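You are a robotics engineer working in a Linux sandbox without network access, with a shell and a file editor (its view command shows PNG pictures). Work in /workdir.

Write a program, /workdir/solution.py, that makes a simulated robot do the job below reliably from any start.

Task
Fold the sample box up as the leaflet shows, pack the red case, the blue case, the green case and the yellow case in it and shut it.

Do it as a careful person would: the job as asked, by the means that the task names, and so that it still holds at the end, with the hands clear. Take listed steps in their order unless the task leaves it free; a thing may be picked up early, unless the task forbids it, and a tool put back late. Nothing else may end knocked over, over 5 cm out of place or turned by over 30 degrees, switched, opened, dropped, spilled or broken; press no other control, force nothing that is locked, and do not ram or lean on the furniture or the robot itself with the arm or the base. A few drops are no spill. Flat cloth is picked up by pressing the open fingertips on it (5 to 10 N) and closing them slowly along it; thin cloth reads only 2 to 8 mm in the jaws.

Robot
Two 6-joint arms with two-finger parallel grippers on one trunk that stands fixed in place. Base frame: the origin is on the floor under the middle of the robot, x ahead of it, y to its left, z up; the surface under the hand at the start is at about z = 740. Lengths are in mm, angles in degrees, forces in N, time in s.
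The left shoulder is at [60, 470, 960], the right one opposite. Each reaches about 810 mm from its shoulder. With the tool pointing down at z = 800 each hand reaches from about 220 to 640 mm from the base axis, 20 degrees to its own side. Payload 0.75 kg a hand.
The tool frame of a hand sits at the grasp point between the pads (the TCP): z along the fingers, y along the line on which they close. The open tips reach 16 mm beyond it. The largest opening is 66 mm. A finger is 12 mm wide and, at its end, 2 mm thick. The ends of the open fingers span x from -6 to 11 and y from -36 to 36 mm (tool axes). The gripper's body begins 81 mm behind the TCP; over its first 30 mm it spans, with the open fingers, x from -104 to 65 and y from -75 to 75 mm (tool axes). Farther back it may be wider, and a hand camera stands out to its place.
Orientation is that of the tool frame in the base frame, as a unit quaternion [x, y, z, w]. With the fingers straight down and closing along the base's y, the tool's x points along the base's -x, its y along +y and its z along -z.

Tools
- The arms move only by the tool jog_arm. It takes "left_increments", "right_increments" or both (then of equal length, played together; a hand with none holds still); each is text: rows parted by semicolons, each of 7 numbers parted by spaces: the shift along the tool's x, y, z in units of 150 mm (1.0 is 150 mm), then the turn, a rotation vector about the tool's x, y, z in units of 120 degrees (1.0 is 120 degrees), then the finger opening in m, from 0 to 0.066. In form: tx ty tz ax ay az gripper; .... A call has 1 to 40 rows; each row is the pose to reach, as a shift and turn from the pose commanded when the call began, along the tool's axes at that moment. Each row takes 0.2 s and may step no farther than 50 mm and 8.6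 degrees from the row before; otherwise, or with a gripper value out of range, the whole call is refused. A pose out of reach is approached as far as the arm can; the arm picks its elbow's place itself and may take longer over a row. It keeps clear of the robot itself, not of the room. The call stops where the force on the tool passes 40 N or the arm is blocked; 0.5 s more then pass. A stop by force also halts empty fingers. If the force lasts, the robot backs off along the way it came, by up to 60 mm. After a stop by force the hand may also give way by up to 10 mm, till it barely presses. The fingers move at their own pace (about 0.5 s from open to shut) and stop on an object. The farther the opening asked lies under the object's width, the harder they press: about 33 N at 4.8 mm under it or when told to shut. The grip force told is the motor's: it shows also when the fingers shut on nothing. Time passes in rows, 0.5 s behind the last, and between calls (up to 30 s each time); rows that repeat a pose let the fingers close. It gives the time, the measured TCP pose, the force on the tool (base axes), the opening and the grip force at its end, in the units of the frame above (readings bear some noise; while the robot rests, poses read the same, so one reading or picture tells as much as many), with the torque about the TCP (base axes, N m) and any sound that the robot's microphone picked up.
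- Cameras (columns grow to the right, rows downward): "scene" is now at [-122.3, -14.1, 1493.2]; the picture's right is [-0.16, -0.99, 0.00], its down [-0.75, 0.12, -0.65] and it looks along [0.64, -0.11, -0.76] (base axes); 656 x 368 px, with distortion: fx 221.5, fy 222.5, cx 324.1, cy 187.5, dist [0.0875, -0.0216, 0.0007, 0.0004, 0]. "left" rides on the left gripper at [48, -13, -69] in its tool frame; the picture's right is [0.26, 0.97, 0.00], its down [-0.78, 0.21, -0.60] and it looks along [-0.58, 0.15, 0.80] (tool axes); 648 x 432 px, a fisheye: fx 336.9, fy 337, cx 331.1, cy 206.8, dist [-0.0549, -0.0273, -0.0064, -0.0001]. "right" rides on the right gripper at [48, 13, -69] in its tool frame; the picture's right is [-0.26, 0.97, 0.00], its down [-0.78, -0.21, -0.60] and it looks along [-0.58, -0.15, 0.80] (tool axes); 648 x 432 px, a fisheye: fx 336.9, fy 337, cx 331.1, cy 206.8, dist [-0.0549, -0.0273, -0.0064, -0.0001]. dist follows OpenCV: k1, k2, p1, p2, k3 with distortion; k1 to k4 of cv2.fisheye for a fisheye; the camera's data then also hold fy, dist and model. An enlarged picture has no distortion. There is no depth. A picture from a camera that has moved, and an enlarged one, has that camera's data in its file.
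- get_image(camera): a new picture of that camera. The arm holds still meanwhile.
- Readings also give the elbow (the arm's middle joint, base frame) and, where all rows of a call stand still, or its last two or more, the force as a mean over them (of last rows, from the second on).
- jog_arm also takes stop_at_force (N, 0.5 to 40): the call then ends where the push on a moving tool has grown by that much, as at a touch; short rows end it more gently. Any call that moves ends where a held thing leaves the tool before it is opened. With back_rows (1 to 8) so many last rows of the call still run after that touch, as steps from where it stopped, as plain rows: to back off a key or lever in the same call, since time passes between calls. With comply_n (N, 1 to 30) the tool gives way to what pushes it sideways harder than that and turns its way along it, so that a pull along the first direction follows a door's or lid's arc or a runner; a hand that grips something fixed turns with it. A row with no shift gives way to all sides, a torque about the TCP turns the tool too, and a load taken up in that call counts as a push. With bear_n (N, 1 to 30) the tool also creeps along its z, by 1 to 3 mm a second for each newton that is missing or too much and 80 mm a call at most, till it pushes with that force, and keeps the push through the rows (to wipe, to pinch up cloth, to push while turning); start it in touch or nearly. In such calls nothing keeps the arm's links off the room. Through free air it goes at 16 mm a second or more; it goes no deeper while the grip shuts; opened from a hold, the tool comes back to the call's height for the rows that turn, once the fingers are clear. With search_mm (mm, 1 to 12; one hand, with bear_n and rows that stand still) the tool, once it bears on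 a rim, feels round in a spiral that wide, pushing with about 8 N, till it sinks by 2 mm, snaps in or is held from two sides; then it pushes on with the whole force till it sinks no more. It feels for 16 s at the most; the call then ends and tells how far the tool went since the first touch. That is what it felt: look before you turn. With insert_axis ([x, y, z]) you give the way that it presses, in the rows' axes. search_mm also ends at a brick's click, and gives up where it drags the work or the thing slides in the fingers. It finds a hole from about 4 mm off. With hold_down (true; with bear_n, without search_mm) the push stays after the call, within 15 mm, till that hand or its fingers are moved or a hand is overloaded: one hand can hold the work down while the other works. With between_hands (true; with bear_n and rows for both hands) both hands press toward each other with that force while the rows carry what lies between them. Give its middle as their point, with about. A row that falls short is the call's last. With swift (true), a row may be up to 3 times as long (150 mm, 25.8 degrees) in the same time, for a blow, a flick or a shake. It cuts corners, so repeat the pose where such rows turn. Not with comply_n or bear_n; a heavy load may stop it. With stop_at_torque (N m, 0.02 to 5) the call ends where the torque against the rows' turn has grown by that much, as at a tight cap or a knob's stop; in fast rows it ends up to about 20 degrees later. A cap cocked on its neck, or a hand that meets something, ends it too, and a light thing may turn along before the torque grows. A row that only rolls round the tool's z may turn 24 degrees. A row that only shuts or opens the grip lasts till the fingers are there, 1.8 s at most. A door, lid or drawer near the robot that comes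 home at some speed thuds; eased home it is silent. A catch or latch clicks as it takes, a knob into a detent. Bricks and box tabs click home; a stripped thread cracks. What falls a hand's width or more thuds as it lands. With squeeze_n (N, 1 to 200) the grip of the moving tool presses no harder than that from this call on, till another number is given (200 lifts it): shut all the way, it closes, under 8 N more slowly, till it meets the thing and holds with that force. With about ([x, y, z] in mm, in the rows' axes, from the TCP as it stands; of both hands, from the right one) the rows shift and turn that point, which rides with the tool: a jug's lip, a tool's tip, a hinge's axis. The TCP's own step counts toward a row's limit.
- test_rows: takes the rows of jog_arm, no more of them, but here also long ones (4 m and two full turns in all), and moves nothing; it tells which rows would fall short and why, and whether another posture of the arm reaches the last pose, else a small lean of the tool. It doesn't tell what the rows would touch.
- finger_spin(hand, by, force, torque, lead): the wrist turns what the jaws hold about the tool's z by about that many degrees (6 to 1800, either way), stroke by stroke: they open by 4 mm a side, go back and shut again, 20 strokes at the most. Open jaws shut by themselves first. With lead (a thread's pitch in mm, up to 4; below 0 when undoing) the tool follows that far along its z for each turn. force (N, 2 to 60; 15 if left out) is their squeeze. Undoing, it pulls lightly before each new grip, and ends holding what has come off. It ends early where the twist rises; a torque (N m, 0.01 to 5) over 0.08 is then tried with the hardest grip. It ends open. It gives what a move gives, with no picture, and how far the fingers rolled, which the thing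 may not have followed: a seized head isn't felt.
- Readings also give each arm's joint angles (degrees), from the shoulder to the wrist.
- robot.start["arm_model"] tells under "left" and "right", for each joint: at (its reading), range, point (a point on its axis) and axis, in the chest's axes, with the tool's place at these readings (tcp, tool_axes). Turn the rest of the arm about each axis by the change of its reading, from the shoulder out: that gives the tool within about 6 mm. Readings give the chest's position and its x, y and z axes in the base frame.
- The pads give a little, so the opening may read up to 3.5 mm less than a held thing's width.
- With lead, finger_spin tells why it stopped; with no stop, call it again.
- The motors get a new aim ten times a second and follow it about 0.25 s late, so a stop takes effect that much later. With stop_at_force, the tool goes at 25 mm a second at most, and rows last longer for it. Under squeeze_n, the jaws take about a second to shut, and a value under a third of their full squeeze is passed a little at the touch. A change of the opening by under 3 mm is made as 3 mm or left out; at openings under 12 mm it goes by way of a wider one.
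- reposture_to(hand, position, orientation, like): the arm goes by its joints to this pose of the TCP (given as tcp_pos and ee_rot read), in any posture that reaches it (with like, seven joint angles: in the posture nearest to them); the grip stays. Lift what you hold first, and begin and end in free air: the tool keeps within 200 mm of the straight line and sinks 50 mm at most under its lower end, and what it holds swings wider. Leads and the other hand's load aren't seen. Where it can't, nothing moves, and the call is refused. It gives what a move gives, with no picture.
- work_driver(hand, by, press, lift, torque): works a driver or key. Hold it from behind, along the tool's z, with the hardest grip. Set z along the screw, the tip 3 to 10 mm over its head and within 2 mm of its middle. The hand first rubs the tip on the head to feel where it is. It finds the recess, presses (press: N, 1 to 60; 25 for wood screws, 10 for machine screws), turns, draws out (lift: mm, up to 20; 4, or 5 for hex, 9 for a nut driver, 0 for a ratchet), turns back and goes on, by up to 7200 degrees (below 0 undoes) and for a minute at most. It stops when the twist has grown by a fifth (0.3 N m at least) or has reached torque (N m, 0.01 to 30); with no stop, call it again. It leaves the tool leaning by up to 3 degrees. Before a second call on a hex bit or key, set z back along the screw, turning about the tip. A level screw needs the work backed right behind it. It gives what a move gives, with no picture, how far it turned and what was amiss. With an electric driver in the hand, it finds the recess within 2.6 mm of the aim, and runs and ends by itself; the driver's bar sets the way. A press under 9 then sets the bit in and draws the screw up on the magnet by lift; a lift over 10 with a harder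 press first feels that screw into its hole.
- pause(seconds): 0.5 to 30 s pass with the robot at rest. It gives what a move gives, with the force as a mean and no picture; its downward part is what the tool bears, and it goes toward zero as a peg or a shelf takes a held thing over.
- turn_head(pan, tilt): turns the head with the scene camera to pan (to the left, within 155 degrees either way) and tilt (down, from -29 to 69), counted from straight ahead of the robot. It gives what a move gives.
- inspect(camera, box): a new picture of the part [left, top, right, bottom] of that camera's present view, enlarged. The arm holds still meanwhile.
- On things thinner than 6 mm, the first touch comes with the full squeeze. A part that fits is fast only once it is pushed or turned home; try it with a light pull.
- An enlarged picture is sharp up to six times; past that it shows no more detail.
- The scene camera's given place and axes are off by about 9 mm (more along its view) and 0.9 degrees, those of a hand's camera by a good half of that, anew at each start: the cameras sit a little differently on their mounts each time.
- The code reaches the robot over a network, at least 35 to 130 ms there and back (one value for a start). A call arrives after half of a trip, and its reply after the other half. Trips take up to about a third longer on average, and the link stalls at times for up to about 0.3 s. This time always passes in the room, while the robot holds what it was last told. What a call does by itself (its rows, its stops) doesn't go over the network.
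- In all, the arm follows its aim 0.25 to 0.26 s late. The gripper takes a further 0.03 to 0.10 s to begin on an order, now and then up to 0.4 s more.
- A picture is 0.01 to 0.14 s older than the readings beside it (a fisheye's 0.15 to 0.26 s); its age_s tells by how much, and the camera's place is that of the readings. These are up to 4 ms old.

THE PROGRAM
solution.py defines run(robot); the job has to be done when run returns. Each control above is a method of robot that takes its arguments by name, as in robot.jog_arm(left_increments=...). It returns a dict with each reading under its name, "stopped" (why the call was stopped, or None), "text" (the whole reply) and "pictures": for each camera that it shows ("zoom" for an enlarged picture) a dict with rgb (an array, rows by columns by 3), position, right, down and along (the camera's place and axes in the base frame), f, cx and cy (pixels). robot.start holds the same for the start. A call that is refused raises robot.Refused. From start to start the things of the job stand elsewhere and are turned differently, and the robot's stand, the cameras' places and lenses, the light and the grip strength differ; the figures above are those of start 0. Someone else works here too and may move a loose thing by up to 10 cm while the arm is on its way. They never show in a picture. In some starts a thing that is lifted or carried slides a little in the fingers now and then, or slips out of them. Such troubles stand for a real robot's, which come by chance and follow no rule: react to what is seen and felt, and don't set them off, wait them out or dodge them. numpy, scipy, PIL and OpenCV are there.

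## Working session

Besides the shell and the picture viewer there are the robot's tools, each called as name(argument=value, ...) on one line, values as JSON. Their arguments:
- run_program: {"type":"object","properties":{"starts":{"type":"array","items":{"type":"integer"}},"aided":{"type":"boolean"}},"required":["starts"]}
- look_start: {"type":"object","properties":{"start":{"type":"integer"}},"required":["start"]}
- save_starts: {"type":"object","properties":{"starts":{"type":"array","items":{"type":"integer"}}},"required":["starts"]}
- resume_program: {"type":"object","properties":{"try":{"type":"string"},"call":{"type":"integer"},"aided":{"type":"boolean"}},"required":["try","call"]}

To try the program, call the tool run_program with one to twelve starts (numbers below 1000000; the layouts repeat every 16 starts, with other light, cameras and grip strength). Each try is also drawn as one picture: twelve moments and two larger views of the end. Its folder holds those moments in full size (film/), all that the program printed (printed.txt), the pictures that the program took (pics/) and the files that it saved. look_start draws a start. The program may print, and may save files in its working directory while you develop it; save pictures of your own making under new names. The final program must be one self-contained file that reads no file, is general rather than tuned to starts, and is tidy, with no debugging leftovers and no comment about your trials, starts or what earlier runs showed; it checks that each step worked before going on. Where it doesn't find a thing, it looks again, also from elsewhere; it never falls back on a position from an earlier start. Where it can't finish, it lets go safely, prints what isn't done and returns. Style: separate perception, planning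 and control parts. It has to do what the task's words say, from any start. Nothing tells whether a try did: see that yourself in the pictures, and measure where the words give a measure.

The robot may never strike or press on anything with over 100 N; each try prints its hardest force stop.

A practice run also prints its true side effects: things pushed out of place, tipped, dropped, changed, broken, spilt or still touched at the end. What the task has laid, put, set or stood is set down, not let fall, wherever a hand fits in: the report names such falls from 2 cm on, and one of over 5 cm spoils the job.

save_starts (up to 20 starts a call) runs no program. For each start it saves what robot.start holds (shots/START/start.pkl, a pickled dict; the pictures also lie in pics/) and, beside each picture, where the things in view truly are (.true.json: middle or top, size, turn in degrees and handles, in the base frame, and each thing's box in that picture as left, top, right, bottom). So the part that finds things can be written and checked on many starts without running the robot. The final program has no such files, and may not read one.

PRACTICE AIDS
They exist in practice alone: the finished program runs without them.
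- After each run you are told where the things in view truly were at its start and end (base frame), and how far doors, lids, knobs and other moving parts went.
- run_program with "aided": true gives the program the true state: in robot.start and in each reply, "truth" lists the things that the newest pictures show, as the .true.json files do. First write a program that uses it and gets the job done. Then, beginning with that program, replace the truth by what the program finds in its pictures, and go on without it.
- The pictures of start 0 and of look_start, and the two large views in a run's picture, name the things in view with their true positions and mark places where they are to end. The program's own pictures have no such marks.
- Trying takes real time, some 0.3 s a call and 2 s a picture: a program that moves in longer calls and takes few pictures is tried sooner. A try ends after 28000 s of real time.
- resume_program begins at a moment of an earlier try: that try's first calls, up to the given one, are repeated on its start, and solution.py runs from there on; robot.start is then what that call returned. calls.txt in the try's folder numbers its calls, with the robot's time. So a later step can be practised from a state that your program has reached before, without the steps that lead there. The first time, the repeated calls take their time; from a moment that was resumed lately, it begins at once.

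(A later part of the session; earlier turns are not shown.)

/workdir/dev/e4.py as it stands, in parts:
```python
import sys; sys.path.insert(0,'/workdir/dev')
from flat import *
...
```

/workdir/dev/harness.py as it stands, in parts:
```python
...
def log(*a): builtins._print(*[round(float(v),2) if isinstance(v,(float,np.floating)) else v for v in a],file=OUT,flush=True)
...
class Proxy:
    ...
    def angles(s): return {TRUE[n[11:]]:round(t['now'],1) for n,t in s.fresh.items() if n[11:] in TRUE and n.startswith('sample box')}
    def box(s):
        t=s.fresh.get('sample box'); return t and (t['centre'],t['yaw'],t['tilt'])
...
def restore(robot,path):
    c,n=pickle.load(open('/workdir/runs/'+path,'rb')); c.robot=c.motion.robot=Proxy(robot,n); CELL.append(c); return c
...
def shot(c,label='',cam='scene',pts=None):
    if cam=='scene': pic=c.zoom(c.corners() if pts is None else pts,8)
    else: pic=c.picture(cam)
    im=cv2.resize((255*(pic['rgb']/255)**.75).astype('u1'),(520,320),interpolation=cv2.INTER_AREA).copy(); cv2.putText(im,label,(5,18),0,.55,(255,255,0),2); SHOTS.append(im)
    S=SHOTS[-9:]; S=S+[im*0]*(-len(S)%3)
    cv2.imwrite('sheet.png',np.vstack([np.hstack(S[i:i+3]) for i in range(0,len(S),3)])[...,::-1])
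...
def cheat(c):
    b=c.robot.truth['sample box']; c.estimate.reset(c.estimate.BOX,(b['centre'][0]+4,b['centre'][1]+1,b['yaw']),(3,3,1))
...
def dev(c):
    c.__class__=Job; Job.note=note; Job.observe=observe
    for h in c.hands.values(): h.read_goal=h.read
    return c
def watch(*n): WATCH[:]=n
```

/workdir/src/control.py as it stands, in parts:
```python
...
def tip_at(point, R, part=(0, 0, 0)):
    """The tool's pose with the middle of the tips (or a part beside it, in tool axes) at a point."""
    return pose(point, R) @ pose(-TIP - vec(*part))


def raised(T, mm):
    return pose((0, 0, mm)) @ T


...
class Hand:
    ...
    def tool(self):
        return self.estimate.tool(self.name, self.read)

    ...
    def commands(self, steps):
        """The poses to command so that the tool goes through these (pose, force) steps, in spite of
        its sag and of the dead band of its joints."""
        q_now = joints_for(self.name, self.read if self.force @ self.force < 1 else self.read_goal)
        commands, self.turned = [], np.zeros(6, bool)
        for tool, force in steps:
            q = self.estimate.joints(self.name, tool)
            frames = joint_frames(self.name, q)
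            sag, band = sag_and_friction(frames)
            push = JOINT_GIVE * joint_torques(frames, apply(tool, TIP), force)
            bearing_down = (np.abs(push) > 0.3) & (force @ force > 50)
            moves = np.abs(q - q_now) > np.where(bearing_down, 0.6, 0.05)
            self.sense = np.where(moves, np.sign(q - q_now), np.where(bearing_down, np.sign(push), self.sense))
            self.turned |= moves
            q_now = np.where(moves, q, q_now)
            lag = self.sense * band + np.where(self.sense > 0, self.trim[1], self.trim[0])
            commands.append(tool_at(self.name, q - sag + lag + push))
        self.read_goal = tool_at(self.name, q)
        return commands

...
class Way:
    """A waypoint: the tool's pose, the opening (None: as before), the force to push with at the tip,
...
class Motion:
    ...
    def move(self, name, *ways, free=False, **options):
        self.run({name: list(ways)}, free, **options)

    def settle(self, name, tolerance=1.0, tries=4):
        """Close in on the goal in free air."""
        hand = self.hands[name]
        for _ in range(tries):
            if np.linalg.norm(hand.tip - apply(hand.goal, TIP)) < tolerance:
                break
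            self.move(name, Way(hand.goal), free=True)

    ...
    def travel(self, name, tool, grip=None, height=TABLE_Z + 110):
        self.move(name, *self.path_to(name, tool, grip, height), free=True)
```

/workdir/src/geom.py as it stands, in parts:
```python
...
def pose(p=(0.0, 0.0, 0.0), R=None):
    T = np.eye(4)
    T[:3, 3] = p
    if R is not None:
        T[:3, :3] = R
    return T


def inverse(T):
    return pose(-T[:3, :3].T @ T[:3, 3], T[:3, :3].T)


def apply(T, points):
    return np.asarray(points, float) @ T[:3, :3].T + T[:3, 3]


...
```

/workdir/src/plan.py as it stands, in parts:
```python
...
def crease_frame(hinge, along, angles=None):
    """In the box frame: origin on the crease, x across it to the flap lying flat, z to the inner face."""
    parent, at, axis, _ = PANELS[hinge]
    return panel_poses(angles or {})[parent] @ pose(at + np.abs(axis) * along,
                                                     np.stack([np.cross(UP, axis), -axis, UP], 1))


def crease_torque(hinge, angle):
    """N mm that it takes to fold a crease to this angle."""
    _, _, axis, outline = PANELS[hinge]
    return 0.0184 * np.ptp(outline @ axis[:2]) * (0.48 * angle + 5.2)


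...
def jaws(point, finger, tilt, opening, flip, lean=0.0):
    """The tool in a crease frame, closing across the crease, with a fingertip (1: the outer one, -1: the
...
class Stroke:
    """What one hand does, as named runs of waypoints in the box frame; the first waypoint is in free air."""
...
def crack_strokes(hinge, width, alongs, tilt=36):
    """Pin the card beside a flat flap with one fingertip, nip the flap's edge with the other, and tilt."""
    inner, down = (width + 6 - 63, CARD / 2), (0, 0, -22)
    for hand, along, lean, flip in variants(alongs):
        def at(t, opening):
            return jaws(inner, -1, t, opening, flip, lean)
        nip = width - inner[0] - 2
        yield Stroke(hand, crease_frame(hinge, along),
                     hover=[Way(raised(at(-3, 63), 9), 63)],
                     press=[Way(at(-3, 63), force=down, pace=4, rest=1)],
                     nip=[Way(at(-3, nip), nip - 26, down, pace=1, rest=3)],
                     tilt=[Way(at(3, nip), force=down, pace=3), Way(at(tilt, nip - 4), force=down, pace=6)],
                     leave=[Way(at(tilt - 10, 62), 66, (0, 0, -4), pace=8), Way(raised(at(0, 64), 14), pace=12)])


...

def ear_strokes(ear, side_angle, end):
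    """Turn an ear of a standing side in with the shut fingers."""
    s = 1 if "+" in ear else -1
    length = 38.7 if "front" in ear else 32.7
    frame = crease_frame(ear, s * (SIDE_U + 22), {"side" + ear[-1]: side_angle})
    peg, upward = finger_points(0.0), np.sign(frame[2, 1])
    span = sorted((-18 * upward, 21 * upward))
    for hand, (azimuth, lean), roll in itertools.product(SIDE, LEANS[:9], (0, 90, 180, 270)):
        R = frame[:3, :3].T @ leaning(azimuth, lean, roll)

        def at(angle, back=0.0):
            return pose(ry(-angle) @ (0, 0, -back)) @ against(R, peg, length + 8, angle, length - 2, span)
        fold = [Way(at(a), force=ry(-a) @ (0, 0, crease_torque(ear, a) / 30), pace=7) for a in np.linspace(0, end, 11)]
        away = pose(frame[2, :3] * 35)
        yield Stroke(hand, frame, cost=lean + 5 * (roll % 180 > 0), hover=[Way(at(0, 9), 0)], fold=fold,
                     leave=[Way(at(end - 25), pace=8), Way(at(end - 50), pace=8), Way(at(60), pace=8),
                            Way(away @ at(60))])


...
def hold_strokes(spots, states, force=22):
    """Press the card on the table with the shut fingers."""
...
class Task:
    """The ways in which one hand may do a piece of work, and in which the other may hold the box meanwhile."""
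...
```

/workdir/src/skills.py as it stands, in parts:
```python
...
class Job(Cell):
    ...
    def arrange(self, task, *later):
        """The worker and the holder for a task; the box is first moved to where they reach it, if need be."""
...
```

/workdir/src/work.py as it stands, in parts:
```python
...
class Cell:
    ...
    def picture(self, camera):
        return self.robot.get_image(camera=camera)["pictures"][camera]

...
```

resume_program(try="008_start10", call=29, aided=true)

```text
start 10: the program ran to its end; ended at 419 s after 259 calls; force stops 0; side effects: none; picture: runs/029_start10/film.png
truly, at the start (base frame, mm): sample box middle [357.0, -25.0, 741.0], turned -8.0 degrees; red case middle [339.0, -344.0, 749.0], turned -161.0 degrees; sample box inside top [357.0, -24.0, 743.0], turned -8.0 degrees; blue case middle [377.0, -268.0, 749.0], turned 156.0 degrees; green case middle [276.0, 315.0, 749.0], turned 180.0 degrees; yellow case middle [474.0, 343.0, 749.0], turned -114.0 degrees; sample box inner wall middle [337.0, -174.0, 741.0], turned to 0.0 degrees (shut 90.0, open 0.0); sample box wall top middle [340.0, -149.0, 741.0], turned to -0.0 degrees (shut 90.0, open 0.0); sample box front wall middle [343.0, -124.0, 741.0], turned to -0.0 degrees (shut 90.0, open 0.0); sample box right front ear middle [456.0, -141.0, 741.0], turned to -0.0 degrees (shut 90.0, open 0.0); sample box lid middle [383.0, 166.0, 741.0], turned to 0.0 degrees (shut 90.0, open 0.0); sample box left front ear middle [230.0, -111.0, 741.0], turned to -0.0 degrees (shut 90.0, open 0.0); sample box right side middle [470.0, -41.0, 741.0], turned to 0.0 degrees (shut 90.0, open 0.0); sample box lid flap middle [395.0, 255.0, 741.0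], turned to 0.0 degrees (shut 90.0, open 0.0); sample box left lid wing middle [280.0, 183.0, 741.0], turned to 0.0 degrees (shut 90.0, open 0.0); sample box back wall middle [370.0, 73.0, 741.0], turned to -0.0 degrees (shut 90.0, open 0.0)
truly, at the end (base frame, mm): sample box middle [429.0, 3.0, 742.0], turned -15.0 degrees; red case middle [339.0, -344.0, 749.0], turned -161.0 degrees; sample box inside top [429.0, 5.0, 743.0], turned -15.0 degrees; blue case middle [377.0, -268.0, 749.0], turned 156.0 degrees; green case middle [276.0, 315.0, 749.0], turned 180.0 degrees; yellow case middle [474.0, 343.0, 749.0], turned -114.0 degrees; sample box left lid wing middle [379.0, 219.0, 742.0], turned to 0.2 degrees (shut 90.0, open 0.0); sample box lid flap middle [502.0, 276.0, 742.0], turned to 0.2 degrees (shut 90.0, open 0.0); sample box left back ear middle [367.0, 121.0, 764.0], turned to 10.1 degrees (shut 90.0, open 0.0); sample box inner wall middle [390.0, -142.0, 743.0], turned to 1.0 degrees (shut 90.0, open 0.0); sample box lid middle [479.0, 190.0, 742.0], turned to 0.1 degrees (shut 90.0, open 0.0); sample box wall top middle [396.0, -118.0, 742.0], turned to 1.3 degrees (shut 90.0, open 0.0); sample box left front ear middle [312.0, -71.0, 764.0], turned to 2.6 degrees (shut 90.0, open 0.0); sample box front wall middle [403.0, -93.0, 742.0], turned to 0.1 degrees (shut 90.0, open 0.0); sample box right front ear middle [494.0, -119.0, 764.0], turned to 9.0 degrees (shut 90.0, open 0.0); sample box back wall middle [455.0, 99.0, 742.0], turned to -0.1 degrees (shut 90.0, open 0.0)
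truly, parts that move: sample box inner wall turns from 90 (shut) to 0 (open) degrees: 0 at the start, 0 to 2.5 on the way, 1 at the end; sample box wall top turns from 90 (shut) to 0 (open) degrees: -0 at the start, -0 to 1.7 on the way, 1.3 at the end; sample box front wall turns from 90 (shut) to 0 (open) degrees: -0 at the start, -6 to 2.8 on the way, 0.1 at the end; sample box right front ear turns from 90 (shut) to 0 (open) degrees: -0 at the start, -3.9 to 23.5 on the way, 9 at the end; sample box lid turns from 90 (shut) to 0 (open) degrees: 0 at the start, -0.3 to 9.8 on the way, 0.1 at the end; sample box left front ear turns from 90 (shut) to 0 (open) degrees: -0 at the start, -4.6 to 17.1 on the way, 2.6 at the end; sample box right side turns from 90 (shut) to 0 (open) degrees: 0 at the start, 0 to 137.4 on the way, 72.1 at the end; sample box lid flap turns from 90 (shut) to 0 (open) degrees: 0 at the start, 0 to 0.2 on the way, 0.2 at the end
```

```bash
cd /workdir; cat $(ls -d runs/*/ | tail -1)out.txt
```

```text
sync  384 394 [361.3 -24.1  -7.6] ([357.0, -25.0, 741.0], -8.0, 0) {}
   r press tip [18.4 -2.9  0.8] off [-1.1 -2.9  1.1] F [-4.  -4.5 24.8] w 62.0 {'side+': 0.0} [357.0, -25.0, 741.0]
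   r nip tip [19.4 -3.  -0. ] off [ 3.9 -3.  -0. ] F [ 4.8  0.  21.8] w 49.8 {'side+': 0.1} [358.0, -25.0, 742.0]
   r tilt tip [ 9.8 -5.  10.6] off [ 1.  -5.  -5.8] F [ 3.5  3.7 14.8] w 29.6 {'side+': 0.1} [355.0, -25.0, 742.0]
   r leave tip [20.7 -2.  15.3] off [ 0.6 -2.  -0.1] F [-1.6 -2.6  0.7] w 66.0 {'side+': 0.1} [346.0, -23.0, 742.0]
slipped
sync  370 380 [350.6 -21.5  -9.9] ([346.0, -23.0, 742.0], -10.0, 0) {}
   r press tip [18.1 -3.9  0.5] off [-1.4 -3.9  0.8] F [-3.  -4.7 25.5] w 62.2 {'side+': 0.1} [346.0, -23.0, 742.0]
   r nip tip [20.7 -3.8  0.1] off [ 5.1 -3.8  0.2] F [ 3.1 -0.3 23.5] w 51.2 {'side+': 0.1} [349.0, -23.0, 742.0]
   r tilt tip [ 9.1 -4.8 11.2] off [ 0.4 -4.8 -5.2] F [ 0.2 -1.5 19.4] w 29.8 {'side+': 0.1} [348.0, -22.0, 742.0]
   r leave tip [20.6 -1.5 13.1] off [ 0.5 -1.5 -2.3] F [-2.  -3.5 -0.4] w 66.0 {'side+': 0.1} [343.0, -20.0, 742.0]
slipped
sync  362 373 [347.4 -18.8 -11.4] ([343.0, -20.0, 742.0], -12.0, 0) {}
   r press tip [18.6 -4.6  0.5] off [-0.9 -4.6  0.8] F [-3.  -3.6 27. ] w 62.2 {'side+': 0.1} [343.0, -20.0, 742.0]
   r nip tip [20.9 -4.6  0.2] off [ 5.4 -4.6  0.3] F [ 3.7  0.7 24.3] w 49.6 {'side+': 0.2} [346.0, -20.0, 742.0]
   r tilt tip [ 9.2 -5.4 10.7] off [ 0.4 -5.4 -5.7] F [ 1.2  0.2 18.9] w 28.4 {'side+': 2.5} [345.0, -20.0, 742.0]
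   r leave tip [21.1 -1.3 13.9] off [ 1.  -1.3 -1.5] F [-2.8 -3.3  0.3] w 66.0 {'side+': 2.5} [341.0, -17.0, 742.0]
slipped
sync  351 363 [345.  -15.7 -12.7] ([341.0, -17.0, 742.0], -13.0, 0) {'side+': 2}
   r press tip [18.7 -3.7  0.4] off [-0.9 -3.7  0.7] F [-3.8 -3.4 25.6] w 62.0 {'side+': 2.5} [341.0, -17.0, 742.0]
   r nip tip [20.9 -3.8 -0.1] off [ 5.4 -3.8 -0. ] F [ 3.7  0.9 23.1] w 49.6 {'side+': 2.5} [343.0, -17.0, 742.0]
   r tilt tip [14.9 -6.2 14.8] off [ 6.2 -6.2 -1.6] F [ 1.5 -1.7 20.4] w 41.2 {'side+': 40.7} [340.0, -16.0, 741.0]
   r leave tip [21.1 -0.6 14.4] off [ 1.  -0.6 -1. ] F [-1.8 -3.2 -0.1] w 66.0 {'side+': 15.4} [337.0, -14.0, 742.0]
sync  383 388 [341.5 -12.6 -14.5] ([337.0, -14.0, 742.0], -15.0, 0) {'side+': 15}
   l press tip [ -4.6 102.4   3.3] off [-4.6  2.4 -0.9] F [-5.3  0.9 27.9] w 0.0 {'side+': 15.4} [337.0, -14.0, 741.0]
sync  232 237 [341.7 -12.8 -14.6] ([337.0, -14.0, 741.0], -15.0, 0) {'side+': 15}
   r fold tip [-51.3  -1.8  23.1] off [ 5.8 -1.8  0.4] F [5.  0.4 6.4] w 66.0 {'side+': 115.4} [331.0, -15.0, 741.0]
   r press tip [-58.9  -2.   18.1] off [-1.9 -2.  -4.6] F [5.6 1.6 5. ] w 66.0 {'side+': 135.0} [331.0, -15.0, 741.0]
   r leave tip [-20.2   0.2  55.8] off [-1.4  0.2 -0.3] F [-0.8  0.4 -0.9] w 66.0 {'side+': 80.3} [331.0, -15.0, 741.0]
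   l leave tip [ -1.6 102.6  18.8] off [-1.6  2.6 -0.3] F [ 1.5 -1.3 -1. ] w 0.0 {'side+': 80.3} [331.0, -14.0, 741.0]
sync  317 340 [336.8 -13.3 -16.8] ([331.0, -14.0, 741.0], -17.0, 0) {'side+': 80, 'front ear+': -1, 'back ear+': -1, 'back ear-': 1}
   l press tip [-2.7 21.3  1.9] off [-2.7  1.3 -0.9] F [-1.4  1.9 14.1] w 0.0 {'side-': 0.0} [331.0, -14.0, 741.0]
shifted [50. 25.  0.] [57.  31.3 -0. ]
sync  373 430 [388.8  12.  -14.5] ([384.0, 11.0, 741.0], -15.0, 0) {'side+': 80, 'front ear+': -1, 'back ear+': -1, 'back ear-': 1}
sync  208 259 [388.6  12.  -14.5] ([384.0, 11.0, 741.0], -15.0, 0) {'side+': 80, 'front ear+': -1, 'back ear+': -1, 'back ear-': 1}
   l press tip [22.6 -3.7 -0.3] off [ 3.1 -3.7 -0.1] F [ 1.4 -3.1 23.5] w 63.2 {'side-': 0.3} [384.0, 11.0, 741.0]
   l nip tip [20.2 -3.8 -0.3] off [ 4.6 -3.8 -0.3] F [ 5.4 -2.4 25.9] w 53.6 {'side-': 0.7} [382.0, 11.0, 741.0]
   l tilt tip [14.9 -2.2 15. ] off [ 6.2 -2.2 -1.4] F [ 9.  -5.5 20.8] w 44.4 {'side-': 43.1} [386.0, 9.0, 741.0]
   l leave tip [19.9  0.5 15.1] off [-0.2  0.5 -0.3] F [-2.7  0.8 -1.2] w 66.0 {'side-': 17.5} [396.0, 3.0, 741.0]
sync  310 406 [400.4   4.3 -13.9] ([396.0, 3.0, 741.0], -14.0, 0) {'side+': 80, 'front ear+': -1, 'back ear+': -1, 'side-': 18, 'back ear-': 1}
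   r press tip [  -3.4 -104.2    3.9] off [-3.4 -4.2 -0.2] F [-3.9 -5.9 31.1] w 0.0 {'side-': 17.5} [396.0, 3.0, 741.0]
sync  98 144 [400.3   4.1 -14. ] ([396.0, 3.0, 742.0], -14.0, 0) {'top': 1, 'side+': 80, 'front ear+': -1, 'back ear+': -1, 'side-': 18, 'back ear-': 1}
   l fold tip [-57.8  -0.3  22.8] off [-0.8 -0.3  0. ] F [ 5.5 -0.8  4.8] w 66.0 {'side-': 134.6} [399.0, 3.0, 741.0]
   l press tip [-58.8  -0.2  21.9] off [-1.7 -0.2 -0.9] F [5.2 0.4 5.5] w 66.0 {'side-': 136.7} [399.0, 3.0, 741.0]
   l leave tip [-19.1   0.9  57.1] off [-0.3  0.9  1. ] F [-0.5  0.5 -0.9] w 66.0 {'side-': 81.1} [399.0, 3.0, 742.0]
   r leave tip [  -1.5 -105.9   15.6] off [-1.5 -5.9 -3.5] F [-0.7 -0.1 -1.8] w 0.0 {'side-': 81.0} [399.0, 2.0, 742.0]
sync  264 387 [403.1   3.1 -14.7] ([399.0, 2.0, 742.0], -15.0, 0) {'top': 1, 'side+': 80, 'front ear+': -1, 'back ear+': -1, 'side-': 81, 'front ear-': -1, 'back ear-': -1}
CHECKPOINT sides call 188
   l press tip [ -3.9 101.7   1.8] off [-3.9  1.7 -1. ] F [-3.9  1.5 22.7] w 0.0 {'front ear+': None, 'side+': 79.7} [399.0, 2.0, 741.0]
sync  188 279 [403.    2.9 -14.8] ([399.0, 2.0, 741.0], -15.0, 0) {'top': 1, 'side+': 80, 'front ear+': -1, 'back ear+': -1, 'side-': 81, 'front ear-': -1, 'back ear-': -1}
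   r fold tip [-1.7  4.6  4.1] off [ 20.4   4.6 -28.4] F [10.4  3.9 -1.7] w 0.0 {'front ear+': 23.5, 'side+': 106.4} [400.0, 3.0, 744.0]
   r leave tip [36.3 35.5 23.6] off [ 3.5  0.8 -4.7] F [-0.6 -1.5 -1.1] w 0.0 {'front ear+': 9.1, 'side+': 80.5} [399.0, 2.0, 742.0]
   l leave tip [  1.  100.8  18. ] off [1.  0.8 0.2] F [-0.7 -0.5 -1.4] w 0.0 {'front ear+': None, 'side+': 80.3} [399.0, 2.0, 742.0]
sync  258 385 [403.4   3.4 -14.5] ([399.0, 2.0, 742.0], -15.0, 0) {'front': -1, 'top': 1, 'inner': 1, 'side+': 80, 'front ear+': 9, 'back ear+': -1, 'side-': 81, 'front ear-': -1, 'back ear-': -1}
   l press tip [ -3.7 101.4   1.8] off [-3.7  1.4 -1. ] F [-3.5  1.6 22.3] w 0.0 {'front ear-': None, 'side-': 81.0} [399.0, 2.0, 742.0]
sync  74 127 [403.6   3.1 -14.6] ([399.0, 2.0, 742.0], -15.0, 0) {'front': -1, 'top': 1, 'inner': 1, 'side+': 80, 'front ear+': 9, 'back ear+': -1, 'side-': 81, 'front ear-': -1, 'back ear-': -1}
   r fold tip [-10.    1.2  21.3] off [ 12.1   1.2 -11.1] F [ 21.3 -12.4  -5. ] w 0.0 {'front ear-': 17.1, 'side-': 109.0} [417.0, 13.0, 743.0]
   r leave tip [ 31.8 -35.5  24.5] off [-1.  -0.9 -3.8] F [ 0.9  0.2 -0.4] w 0.0 {'front ear-': 10.7, 'side-': 81.1} [418.0, 13.0, 741.0]
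   l leave tip [  3.6 103.8  19.3] off [3.6 3.8 1.5] F [-0.2  0.7 -0.7] w 0.0 {'front ear-': None, 'side-': 81.0} [416.0, 13.0, 742.0]
sync  256 385 [420.2  13.5 -11. ] ([416.0, 13.0, 742.0], -11.0, 0) {'top': 1, 'inner': 1, 'side+': 80, 'front ear+': 9, 'back ear+': -1, 'side-': 81, 'front ear-': 11, 'back ear-': -1}
   r press tip [  -3.6 -104.4    2.5] off [-3.6 -4.4 -0.3] F [-5.2 -5.  27.2] w 0.0 {'back ear+': -1.1, 'side+': 80.2} [416.0, 13.0, 742.0]
sync  190 280 [420.1  13.8 -11.1] ([416.0, 13.0, 742.0], -11.0, 0) {'top': 1, 'inner': 1, 'side+': 80, 'front ear+': 9, 'back ear+': -1, 'side-': 81, 'front ear-': 11, 'back ear-': -1}
   l fold tip [-21.1  -0.2  23. ] off [ 0.4 -0.2  0.2] F [ 2.1 -0.1  3.1] w 0.0 {'back ear+': 140.2, 'side+': 72.1} [416.0, 13.0, 742.0]
   l leave tip [ 27.8 -35.9  23.2] off [ 1.1 -1.2 -1.7] F [-0.1  1.2 -0.2] w 0.0 {'back ear+': 80.1, 'side+': 72.1} [417.0, 13.0, 742.0]
   r leave tip [   0.9 -101.3   17.6] off [ 0.9 -1.3 -0.2] F [ 0.6  0.7 -1.1] w 0.0 {'back ear+': 80.1, 'side+': 72.1} [417.0, 12.0, 742.0]
sync  264 392 [420.7  13.4 -11. ] ([417.0, 12.0, 742.0], -11.0, 0) {'top': 1, 'inner': 1, 'side+': 72, 'front ear+': 9, 'back ear+': 80, 'side-': 81, 'front ear-': 11, 'back ear-': -1}
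   r press tip [  -2.1 -102.9    2.5] off [-2.1 -2.9 -0.3] F [ 0.2 -2.4 23.3] w 0.0 {'back ear-': -1.4, 'side-': 81.0} [417.0, 12.0, 742.0]
sync  118 197 [420.3  13.3 -11.1] ([417.0, 12.0, 742.0], -11.0, 0) {'top': 1, 'inner': 1, 'side+': 72, 'front ear+': 9, 'back ear+': 80, 'side-': 81, 'front ear-': 11, 'back ear-': -1}
   l fold tip [ 4.2 -2.5 27.6] off [22.5 -2.5  0.3] F [ 17.6  11.4 -10.5] w 0.0 {'back ear-': 24.3, 'side-': 119.8} [429.0, 2.0, 745.0]
   l leave tip [32.8 35.1 23.3] off [1.1 0.4 1.3] F [-1.  -1.1 -0.3] w 0.0 {'back ear-': 10.1, 'side-': 81.1} [429.0, 3.0, 742.0]
   r leave tip [  -1.5 -100.6   17.2] off [-1.5 -0.6 -0.6] F [ 1.4  1.7 -1.5] w 0.0 {'back ear-': 10.1, 'side-': 81.1} [429.0, 3.0, 742.0]
sync  285 405 [433.1   4.1 -14.9] ([429.0, 3.0, 742.0], -15.0, 0) {'top': 1, 'inner': 1, 'side+': 72, 'front ear+': 9, 'back ear+': 80, 'side-': 81, 'front ear-': 3, 'back ear-': 10}
CHECKPOINT end call 288
```

View /workdir/runs/029_start10/sheet.png

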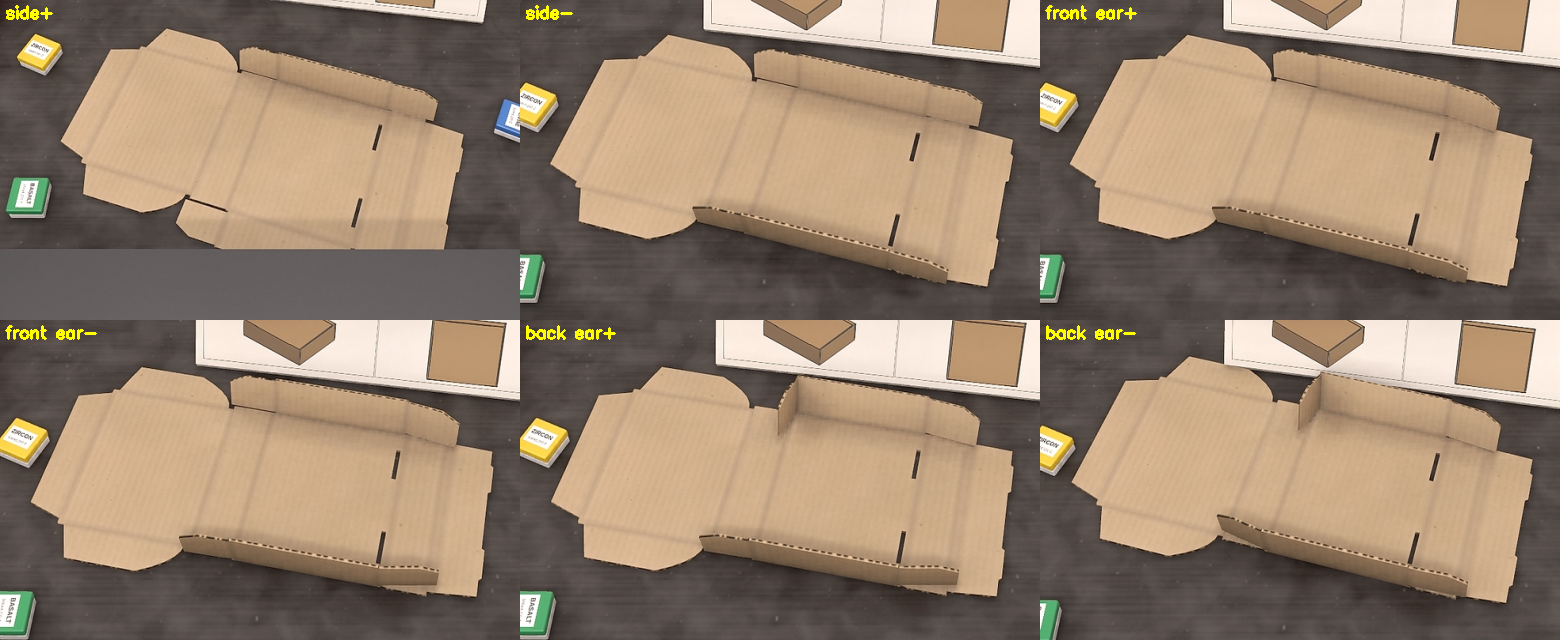

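```bash
cd /workdir; cat > solution.py <<'EOF'
import sys; sys.path.insert(0,'/workdir/dev')
from harness import *
@guarded
def run(robot):
    c=dev(restore(robot,'008_start10/cp_cal.pkl')); m=c.motion; h='right'; H=c.hands[h]; hinge='side+'; W=45.1
    Job.note=lambda *a: None
    task=Task(s for s in crack_strokes(hinge,W,(-55,)) if s.hand==h)
    builtins.print=lambda *a: None
    for rep in range(4):
      for mode in ('asis','touch','slow','sq20','f12'):
        c.picture('scene'); cheat(c)
        st,_=c.arrange(task); C=c.estimate.box@st.frame
        flip=np.sign((inverse(st.frame)@st.first.tool)[0,1])
        I=W+6-63; F=(0,0,-12 if mode=='f12' else -22)
        at=lambda t,w,dx=0: C@jaws((I+dx,1.4),-1,t,w,flip)
        m.travel(h,raised(at(-3,63),9),63,TABLE_Z+20); m.settle(h)
        nip=W-I-2; dx=0
        if mode=='touch':
            m.move(h,Way(at(-3,63),force=(0,0,-4),pace=4),Way(at(-3,63,-12),force=(0,0,-4),pace=4)); dx=(inverse(C)@H.tool@np.r_[TIP,1])[0]-31.5-I
            m.move(h,Way(at(-3,63,dx),force=F,pace=4,rest=1)); nip=60
        else: m.move(h,Way(at(-3,63),force=F,pace=4,rest=1))
        m.move(h,Way(at(-3,nip,dx),nip-18,F,pace=1,rest=3),squeeze_n=20 if mode=='sq20' else 13)
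        def rep_():
            T=inverse(C)@H.tool; w=H.width
            return 'in%.1f out%s F%s g%.0f a%s'%(apply(T,TIP-flip*vec(0,w/2,0))[0],apply(T,TIP+flip*vec(0,w/2,0))[::2],(C[:3,:3].T@H.felt)[::2].round(),m.reply[h+'_grasp_force'],c.robot.angles().get(hinge))
        out=[rep_()]
        if mode=='slow': m.move(h,Way(at(-1.5,nip,dx),force=F,pace=1,rest=2),Way(at(0,nip,dx),force=F,pace=1),Way(at(5.5,nip,dx),force=F,pace=3))
        else: m.move(h,Way(at(5.5,nip,dx),force=F,pace=3))
        out.append(rep_())
        log(mode,' | '.join(out))
        m.move(h,Way(at(4,64,dx),66,(0,0,-3),pace=8),Way(raised(at(-3,64,dx),10)))
EOF
```

```text
(no output)
```

resume_program(try="008_start10", call=29, aided=true)

```text
start 10: the program ran to its end; ended at 291 s after 156 calls; force stops 1, the hardest at 40 N; side effects: none; picture: runs/030_start10/film.png
truly, at the start (base frame, mm): sample box middle [357.0, -25.0, 741.0], turned -8.0 degrees; red case middle [339.0, -344.0, 749.0], turned -161.0 degrees; sample box inside top [357.0, -24.0, 743.0], turned -8.0 degrees; blue case middle [377.0, -268.0, 749.0], turned 156.0 degrees; green case middle [276.0, 315.0, 749.0], turned 180.0 degrees; yellow case middle [474.0, 343.0, 749.0], turned -114.0 degrees; sample box inner wall middle [337.0, -174.0, 741.0], turned to 0.0 degrees (shut 90.0, open 0.0); sample box wall top middle [340.0, -149.0, 741.0], turned to -0.0 degrees (shut 90.0, open 0.0); sample box front wall middle [343.0, -124.0, 741.0], turned to -0.0 degrees (shut 90.0, open 0.0); sample box right front ear middle [456.0, -141.0, 741.0], turned to -0.0 degrees (shut 90.0, open 0.0); sample box lid middle [383.0, 166.0, 741.0], turned to 0.0 degrees (shut 90.0, open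 0.0); sample box left front ear middle [230.0, -111.0, 741.0], turned to -0.0 degrees (shut 90.0, open 0.0); sample box right side middle [470.0, -41.0, 741.0], turned to 0.0 degrees (shut 90.0, open 0.0); sample box lid flap middle [395.0, 255.0, 741.0], turned to 0.0 degrees (shut 90.0, open 0.0); sample box left lid wing middle [280.0, 183.0, 741.0], turned to 0.0 degrees (shut 90.0, open 0.0); sample box back wall middle [370.0, 73.0, 741.0], turned to -0.0 degrees (shut 90.0, open 0.0)
truly, at the end (base frame, mm): sample box middle [297.0, 15.0, 741.0], turned -25.0 degrees; red case middle [339.0, -344.0, 749.0], turned -161.0 degrees; sample box inside top [298.0, 17.0, 743.0], turned -25.0 degrees; blue case middle [377.0, -268.0, 749.0], turned 156.0 degrees; green case middle [276.0, 315.0, 749.0], turned 180.0 degrees; yellow case middle [474.0, 343.0, 749.0], turned -114.0 degrees; sample box right front ear middle [357.0, -126.0, 743.0], turned to 0.9 degrees (shut 90.0, open 0.0); sample box right side middle [401.0, -34.0, 743.0], turned to 3.6 degrees (shut 90.0, open 0.0); sample box front wall middle [255.0, -75.0, 742.0], turned to 0.7 degrees (shut 90.0, open 0.0); sample box wall top middle [244.0, -98.0, 742.0], turned to -0.0 degrees (shut 90.0, open 0.0); sample box inner wall middle [233.0, -121.0, 742.0], turned to -0.0 degrees (shut 90.0, open 0.0); sample box right back ear middle [443.0, 55.0, 743.0], turned to 0.5 degrees (shut 90.0, open 0.0); sample box back wall middle [340.0, 105.0, 742.0], turned to 0.0 degrees (shut 90.0, open 0.0); sample box left front ear middle [151.0, -28.0, 742.0], turned to 0.3 degrees (shut 90.0, open 0.0); sample box left side middle [194.0, 64.0, 742.0], turned to 0.0 degrees (shut 90.0, open 0.0); sample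 box right lid wing middle [476.0, 147.0, 742.0], turned to 0.2 degrees (shut 90.0, open 0.0)
truly, parts that move: sample box inner wall turns from 90 (shut) to 0 (open) degrees: 0 at the start, 0 to 0 on the way, -0 at the end; sample box wall top turns from 90 (shut) to 0 (open) degrees: -0 at the start, -0 to -0 on the way, -0 at the end; sample box front wall turns from 90 (shut) to 0 (open) degrees: -0 at the start, -0 to 0.7 on the way, 0.7 at the end; sample box right front ear turns from 90 (shut) to 0 (open) degrees: -0 at the start, -0 to 1.2 on the way, 0.9 at the end; sample box lid turns from 90 (shut) to 0 (open) degrees: 0 at the start, 0 to 0 on the way, 0 at the end; sample box left front ear turns from 90 (shut) to 0 (open) degrees: -0 at the start, -0 to 0.3 on the way, 0.3 at the end; sample box right side turns from 90 (shut) to 0 (open) degrees: 0 at the start, 0 to 9.7 on the way, 3.6 at the end; sample box lid flap turns from 90 (shut) to 0 (open) degrees: 0 at the start, 0 to 0 on the way, 0 at the end
```

```bash
cd /workdir; cat $(ls -d runs/*/ | tail -1)out.txt
```

```text
asis in-4.5 out[45.9 -1. ] F[ 2. 21.] g12 a0.1 | in-1.1 out[37.2  4.5] F[ 4. 11.] g0 a0.0
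touch in-11.0 out[43.1 -1. ] F[ 3. 20.] g12 a0.2 | in-7.3 out[35.3  5.4] F[ 4. 11.] g0 a0.3
slow in-2.7 out[44.8 -1. ] F[ 4. 22.] g12 a0.4 | in-2.2 out[43.4  5.5] F[ 2. 24.] g12 a8.9
sq20 in-2.2 out[44.9 -0.8] F[ 5. 22.] g20 a0.2 | in1.0 out[40.7  5.5] F[ 4. 12.] g8 a7.8
f12 in-4.1 out[44.5 -1.2] F[ 3. 15.] g11 a0.2 | in-0.9 out[40.9  5.4] F[3. 5.] g12 a8.1
asis in-2.5 out[46.7 -1.2] F[ 3. 22.] g12 a0.0 | in-1.4 out[45.8  5.6] F[ 3. 23.] g12 a8.5
touch in-9.3 out[43.4 -1.3] F[ 4. 23.] g12 a0.2 | in-10.2 out[41.7  6.3] F[ 5. 10.] g11 a9.7
slow in-3.6 out[47.4 -1.3] F[ 3. 23.] g10 a0.0 | in-3.4 out[46.9  6. ] F[ 3. 24.] g12 a9.1
sq20 in-1.0 out[47.1 -1.2] F[ 3. 23.] g18 a0.1 | in4.1 out[44.4  5.3] F[ 4. 21.] g8 a7.8
f12 in-2.2 out[45.3 -1.3] F[ 3. 15.] g12 a0.1 | in1.2 out[42.8  5.4] F[ 2. 16.] g12 a7.8
asis in-3.9 out[46.3 -1.5] F[ 2. 22.] g13 a0.0 | in-3.7 out[46.1  5.9] F[ 2. 22.] g12 a9.0
touch in-9.1 out[43.4 -1.3] F[ 4. 18.] g12 a0.1 | in-9.0 out[42.9  6.1] F[ 2. 20.] g11 a9.6
slow in-2.5 out[47.4 -1.4] F[ 3. 24.] g12 a0.1 | in-2.6 out[46.8  6. ] F[ 2. 23.] g11 a9.2
sq20 in0.1 out[45.2 -1.5] F[ 3. 24.] g18 a0.1 | in1.7 out[43.3  5. ] F[ 2. 22.] g17 a7.7
f12 in-1.1 out[45.6 -1.4] F[ 3. 17.] g11 a0.1 | in1.7 out[43.7  5.2] F[ 2. 15.] g12 a7.5
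asis in-2.4 out[47.1 -1.5] F[ 2. 23.] g12 a0.1 | in-2.1 out[46.8  5.6] F[ 3. 24.] g11 a9.0
touch in-7.4 out[43.1 -1.4] F[ 5. 19.] g12 a0.1 | in-7.0 out[42.9  5.6] F[ 2. 20.] g11 a9.4
slow in-2.0 out[48.  -1.4] F[ 3. 22.] g12 a0.0 | in-1.9 out[47.5  5.6] F[ 2. 25.] g12 a9.1
Traceback (most recent call last):
  File "/workdir/dev/harness.py", line 44, in run
    try: f(robot)
         ~^^^^^^^
  File "solution.py", line 28, in run
    else: m.move(h,Way(at(5.5,nip,dx),force=F,pace=3))
          ~~~~~~^^^^^^^^^^^^^^^^^^^^^^^^^^^^^^^^^^^^^^
  File "/workdir/src/control.py", line 163, in move
    self.run({name: list(ways)}, free, **options)
    ~~~~~~~~^^^^^^^^^^^^^^^^^^^^^^^^^^^^^^^^^^^^^
  File "/workdir/src/control.py", line 136, in run
    self.play(poses, grips, options)
    ~~~~~~~~~^^^^^^^^^^^^^^^^^^^^^^^
  File "/workdir/src/control.py", line 160, in play
    raise Failed("an arm was stopped: " + reply["stopped"])
geom.Failed: an arm was stopped: stopped in row 5 (right hand): the force on the tool passed its limit at 40 N (the readings are from after the stop); the commanded pose is now the measured one

CHECKPOINT end call 185
```

```bash
cd /workdir; python3 - <<'EOF'
s=open('src/control.py').read()
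s=s.replace("lag = self.sense * band + np.where(self.sense > 0, self.trim[1], self.trim[0])",
"lag = self.sense * band * np.where(bearing_down, 0.5, 1) + np.where(self.sense > 0, self.trim[1], self.trim[0])")
open('src/control.py','w').write(s)
s=open('src/plan.py').read()
a=s.index('def ear_strokes'); b=s.index('LEANS = ')
s=s[:a]+'''def ear_strokes(ear, end=139):
    """Take an ear of a standing side loosely between the fingertips, low down, and turn it in."""
    s = 1 if "+" in ear else -1
    radius = 47 if "front" in ear else 42
    frame = crease_frame(ear, s * (SIDE_U + 8), {"side" + ear[-1]: 90}) @ pose((0, 0, -0.5))
    upward = frame[2, :3]
    for hand, lean, flip in itertools.product(SIDE, (0, 12, -12), (1, -1)):
        def at(angle, opening, back=0.0, up=0.0):
            z, y = ry(-angle) @ (-upward * cos(lean) + (sin(lean), 0, 0)), ry(-angle) @ (0, 0, flip)
            tip = ry(-angle) @ (radius, 0, opening / 2 - CARD / 2 - back) + up * upward
            return tip_at(tip, np.stack([np.cross(y, z), y, z], 1))
        fold = [Way(at(a, 6), force=ry(-a) @ (0, 0, crease_torque(ear, a) / radius), pace=10)
                for a in np.linspace(0, end, 11)[1:]]
        yield Stroke(hand, frame, cost=abs(lean),
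                     hover=[Way(at(0, 40, 22, 46), 40)],
                     fold=[Way(at(0, 40, 20), pace=10), Way(at(0, 6, 1.6), 6, pace=5)] + fold,
                     leave=[Way(at(a, 6), pace=10) for a in np.linspace(end, 82, 5)[1:]]
                     + [Way(at(82, 16, 6), 16), Way(at(82, 16, 6, 55), pace=12)])


'''+s[b:]
s=s.replace("inner, down = (width + 6 - 63, CARD / 2), (0, 0, -22)","inner, down = (width + 5 - 65, CARD / 2), (0, 0, -25)")
s=s.replace("raised(at(-3, 63), 9), 63)","raised(at(-3, 65), 9), 65)").replace("Way(at(-3, 63), force=down","Way(at(-3, 65), force=down")
s=s.replace("Way(at(-3, nip), nip - 26, down, pace=1, rest=3)","Way(at(-3, nip), nip - 20, down, pace=1, rest=3)")
s=s.replace("tilt=[Way(at(3, nip), force=down, pace=3), Way(at(tilt, nip - 4), force=down, pace=6)]",
"tilt=[Way(at(-1.5, nip), force=down, pace=1, rest=1), Way(at(8, nip), force=down, pace=3),\n                           Way(at(tilt, nip - 4), nip - 26, down, pace=6)]")
open('src/plan.py','w').write(s)
EOF
cat > solution.py <<'EOF'
import sys; sys.path.insert(0,'/workdir/dev')
from harness import *
@guarded
def run(robot):
    c=dev(restore(robot,'029_start10/cp_sides.pkl')); m=c.motion
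    up={'side+':82,'side-':82}; T={}
    E=('front ear+','front ear-','back ear+','back ear-')
    for e in E: T[e]=Task(ear_strokes(e),hold_strokes([(0,30),(0,-30),(0,100),(0,-100)],[up]))
    L=list(T.values())
    for k,e in enumerate(E):
        watch(e,'side'+e[-1])
        c.fold(*L[k:],dwell=5); shot(c,e)
EOF
sed -i "s/    print('sync',label,int(r\[0\]),r\[1\],est.x\[est.BOX\],c.robot.box(),.*/    print('sync',label,int(r[0]),r[1],est.x[est.BOX],c.robot.box(),' '.join('%s:%d'%(k.replace('front ear','fe').replace('back ear','be'),round(v)) for k,v in est.angles.items() if abs(v)>1.6))/" dev/harness.py
```

```text
(no output)
```

resume_program(try="029_start10", call=188, aided=true)

```text
start 10: the program ran to its end; ended at 450 s after 108 calls; force stops 0; side effects: none; picture: runs/031_start10/film.png
truly, at the start (base frame, mm): sample box middle [357.0, -25.0, 741.0], turned -8.0 degrees; red case middle [339.0, -344.0, 749.0], turned -161.0 degrees; sample box inside top [357.0, -24.0, 743.0], turned -8.0 degrees; blue case middle [377.0, -268.0, 749.0], turned 156.0 degrees; green case middle [276.0, 315.0, 749.0], turned 180.0 degrees; yellow case middle [474.0, 343.0, 749.0], turned -114.0 degrees; sample box inner wall middle [337.0, -174.0, 741.0], turned to 0.0 degrees (shut 90.0, open 0.0); sample box wall top middle [340.0, -149.0, 741.0], turned to -0.0 degrees (shut 90.0, open 0.0); sample box front wall middle [343.0, -124.0, 741.0], turned to -0.0 degrees (shut 90.0, open 0.0); sample box right front ear middle [456.0, -141.0, 741.0], turned to -0.0 degrees (shut 90.0, open 0.0); sample box lid middle [383.0, 166.0, 741.0], turned to 0.0 degrees (shut 90.0, open 0.0); sample box left front ear middle [230.0, -111.0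, 741.0], turned to -0.0 degrees (shut 90.0, open 0.0); sample box right side middle [470.0, -41.0, 741.0], turned to 0.0 degrees (shut 90.0, open 0.0); sample box lid flap middle [395.0, 255.0, 741.0], turned to 0.0 degrees (shut 90.0, open 0.0); sample box left lid wing middle [280.0, 183.0, 741.0], turned to 0.0 degrees (shut 90.0, open 0.0); sample box back wall middle [370.0, 73.0, 741.0], turned to -0.0 degrees (shut 90.0, open 0.0)
truly, at the end (base frame, mm): sample box middle [380.0, 21.0, 742.0], turned -16.0 degrees; red case middle [339.0, -344.0, 749.0], turned -161.0 degrees; sample box inside top [380.0, 23.0, 743.0], turned -16.0 degrees; blue case middle [377.0, -268.0, 749.0], turned 156.0 degrees; green case middle [276.0, 315.0, 749.0], turned 180.0 degrees; yellow case middle [474.0, 343.0, 749.0], turned -114.0 degrees; sample box left lid wing middle [333.0, 238.0, 742.0], turned to 0.1 degrees (shut 90.0, open 0.0); sample box lid flap middle [456.0, 294.0, 742.0], turned to 0.0 degrees (shut 90.0, open 0.0); sample box lid middle [432.0, 207.0, 741.0], turned to 0.0 degrees (shut 90.0, open 0.0); sample box left back ear middle [331.0, 115.0, 769.0], turned to 80.6 degrees (shut 90.0, open 0.0); sample box inner wall middle [339.0, -124.0, 742.0], turned to 0.0 degrees (shut 90.0, open 0.0); sample box back wall middle [407.0, 117.0, 742.0], turned to -0.1 degrees (shut 90.0, open 0.0); sample box wall top middle [346.0, -99.0, 742.0], turned to 0.8 degrees (shut 90.0, open 0.0); sample box right lid wing middle [533.0, 182.0, 742.0], turned to 0.1 degrees (shut 90.0, open 0.0); sample box front wall middle [353.0, -74.0, 742.0], turned to -0.0 degrees (shut 90.0, open 0.0); sample box right front ear middle [427.0, -73.0, 771.0], turned to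 80.4 degrees (shut 90.0, open 0.0)
truly, parts that move: sample box inner wall turns from 90 (shut) to 0 (open) degrees: 0 at the start, 0 to 0 on the way, 0 at the end; sample box wall top turns from 90 (shut) to 0 (open) degrees: -0 at the start, -0 to 0.9 on the way, 0.8 at the end; sample box front wall turns from 90 (shut) to 0 (open) degrees: -0 at the start, -0.1 to 0.6 on the way, -0 at the end; sample box right front ear turns from 90 (shut) to 0 (open) degrees: -0 at the start, -3.9 to 139.1 on the way, 80.4 at the end; sample box lid turns from 90 (shut) to 0 (open) degrees: 0 at the start, -0.3 to 0.4 on the way, 0 at the end; sample box left front ear turns from 90 (shut) to 0 (open) degrees: -0 at the start, -4.6 to 138.4 on the way, 80.2 at the end; sample box right side turns from 90 (shut) to 0 (open) degrees: 0 at the start, 0 to 137.4 on the way, 74.7 at the end; sample box lid flap turns from 90 (shut) to 0 (open) degrees: 0 at the start, 0 to 0 on the way, 0 at the end
```

```bash
cd /workdir; cat $(ls -d runs/*/ | tail -1)out.txt
```

```text
   l press tip [ -3.3 101.5   2.1] off [-3.3  1.5 -0.7] F [-1.8  0.2 19.4] w 0.0 {'front ear+': None, 'side+': 79.7} [399.0, 2.0, 741.0]
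sync  188 292 [403.    2.9 -14.8] ([399.0, 2.0, 741.0], -15.0, 0) side+:80 side-:81
   r fold tip [-35.3  -0.8  28.6] off [ 1.2 -0.8 -1.1] F [ 4.3 -0.   2.9] w 6.2 {'front ear+': 138.3, 'side+': 76.0} [399.0, 2.0, 741.0]
   r leave tip [ 7.  56.4 45.3] off [ 1.1  1.4 -1.3] F [-0.3 -1.3  0.2] w 16.2 {'front ear+': 80.8, 'side+': 74.5} [399.0, 2.0, 741.0]
   l leave tip [ -0.7 103.2  16.1] off [-0.7  3.2 -1.7] F [ 1.4 -0.3 -1.5] w 0.0 {'front ear+': 80.8, 'side+': 74.5} [399.0, 3.0, 742.0]
sync  277 377 [403.3   3.7 -14.7] ([399.0, 3.0, 742.0], -15.0, 0) side+:74 fe+:81 side-:81
   l press tip [ -2.7 101.3   1.9] off [-2.7  1.3 -0.9] F [-2.4  0.2 20.5] w 0.0 {'front ear-': None, 'side-': 81.0} [399.0, 3.0, 741.0]
sync  98 144 [403.8   3.4 -14.6] ([399.0, 3.0, 741.0], -15.0, 0) side+:74 fe+:81 side-:81
   r fold tip [-36.5   2.   29.4] off [ 0.   2.  -0.2] F [ 2.6 -1.1 -0.2] w 5.6 {'front ear-': 137.1, 'side-': 78.4} [399.0, 3.0, 742.0]
   r leave tip [  5.5 -55.8  47.1] off [-0.5 -0.8  0.4] F [-0.9  0.8 -0. ] w 16.4 {'front ear-': 80.5, 'side-': 77.1} [399.0, 3.0, 741.0]
   l leave tip [  2.6 101.   21.4] off [2.6 1.  3.6] F [ 0.8 -0.8 -1.4] w 0.0 {'front ear-': None, 'side-': 77.1} [398.0, 4.0, 742.0]
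sync  271 368 [402.5   5.  -14.6] ([398.0, 4.0, 742.0], -15.0, 0) side+:74 fe+:81 side-:77 fe-:80
   l press tip [-2.5 21.4  3.4] off [-2.5  1.4 -0.7] F [-2.7  2.7 11.5] w 0.0 {'back ear+': -0.9, 'side+': 74.5} [399.0, 4.0, 741.0]
shifted [-25.  25.   0.] [-22.8  24.4   0. ]
sync  271 363 [384.3  24.2 -15.5] ([380.0, 23.0, 741.0], -16.0, 0) side+:74 fe+:80 side-:77 fe-:80
   r press tip [  -0.8 -104.5    2.5] off [-0.8 -4.5 -0.3] F [-2.6 -3.3 20.4] w 0.0 {'back ear+': -0.9, 'side+': 74.5} [380.0, 23.0, 741.0]
sync  162 251 [384.2  24.  -15.6] ([380.0, 23.0, 741.0], -16.0, 0) side+:74 fe+:80 side-:77 fe-:80
   l fold tip [-32.7  -0.7  27.4] off [ 0.1 -0.7  1.1] F [ 2.1 -0.4  3. ] w 7.2 {'back ear+': 137.4, 'side+': 77.1} [380.0, 23.0, 742.0]
   l leave tip [  7.4 -55.   41.4] off [ 2.1  0.  -0.2] F [0.  1.1 1.4] w 16.2 {'back ear+': 80.4, 'side+': 74.7} [380.0, 23.0, 742.0]
   r leave tip [  -0.  -103.9   15.3] off [-0.  -3.9 -2.5] F [-0.1  0.4 -1.3] w 0.0 {'back ear+': 80.4, 'side+': 74.7} [380.0, 22.0, 742.0]
sync  261 364 [384.1  22.9 -15.5] ([380.0, 22.0, 742.0], -16.0, 0) side+:75 fe+:80 be+:80 side-:77 fe-:80
   r press tip [  -1.5 -104.3    5.1] off [-1.5 -4.3 -0.2] F [-2.7 -7.3 22. ] w 0.0 {'back ear-': -0.8, 'side-': 77.1} [380.0, 22.0, 742.0]
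sync  129 231 [384.1  22.8 -15.6] ([380.0, 22.0, 742.0], -16.0, 0) side+:75 fe+:80 be+:80 side-:77 fe-:80
   l fold tip [-33.9  -0.9  26.1] off [-1.1 -0.9 -0.3] F [-1.8 -2.4  2. ] w 5.4 {'back ear-': 138.3, 'side-': 77.5} [380.0, 22.0, 742.0]
   l leave tip [ 6.7 54.8 42.1] off [ 1.4 -0.2  0.4] F [-0.1 -2.  -0.7] w 16.0 {'back ear-': 80.6, 'side-': 77.1} [380.0, 22.0, 742.0]
   r leave tip [  -0.8 -103.6   17.4] off [-0.8 -3.6 -2.9] F [ 1.   1.  -1.6] w 0.0 {'back ear-': 80.6, 'side-': 77.1} [380.0, 21.0, 742.0]
sync  278 378 [384.1  22.1 -15.5] ([380.0, 21.0, 742.0], -16.0, 0) side+:75 fe+:80 be+:80 side-:77 fe-:80 be-:81
CHECKPOINT end call 296
```

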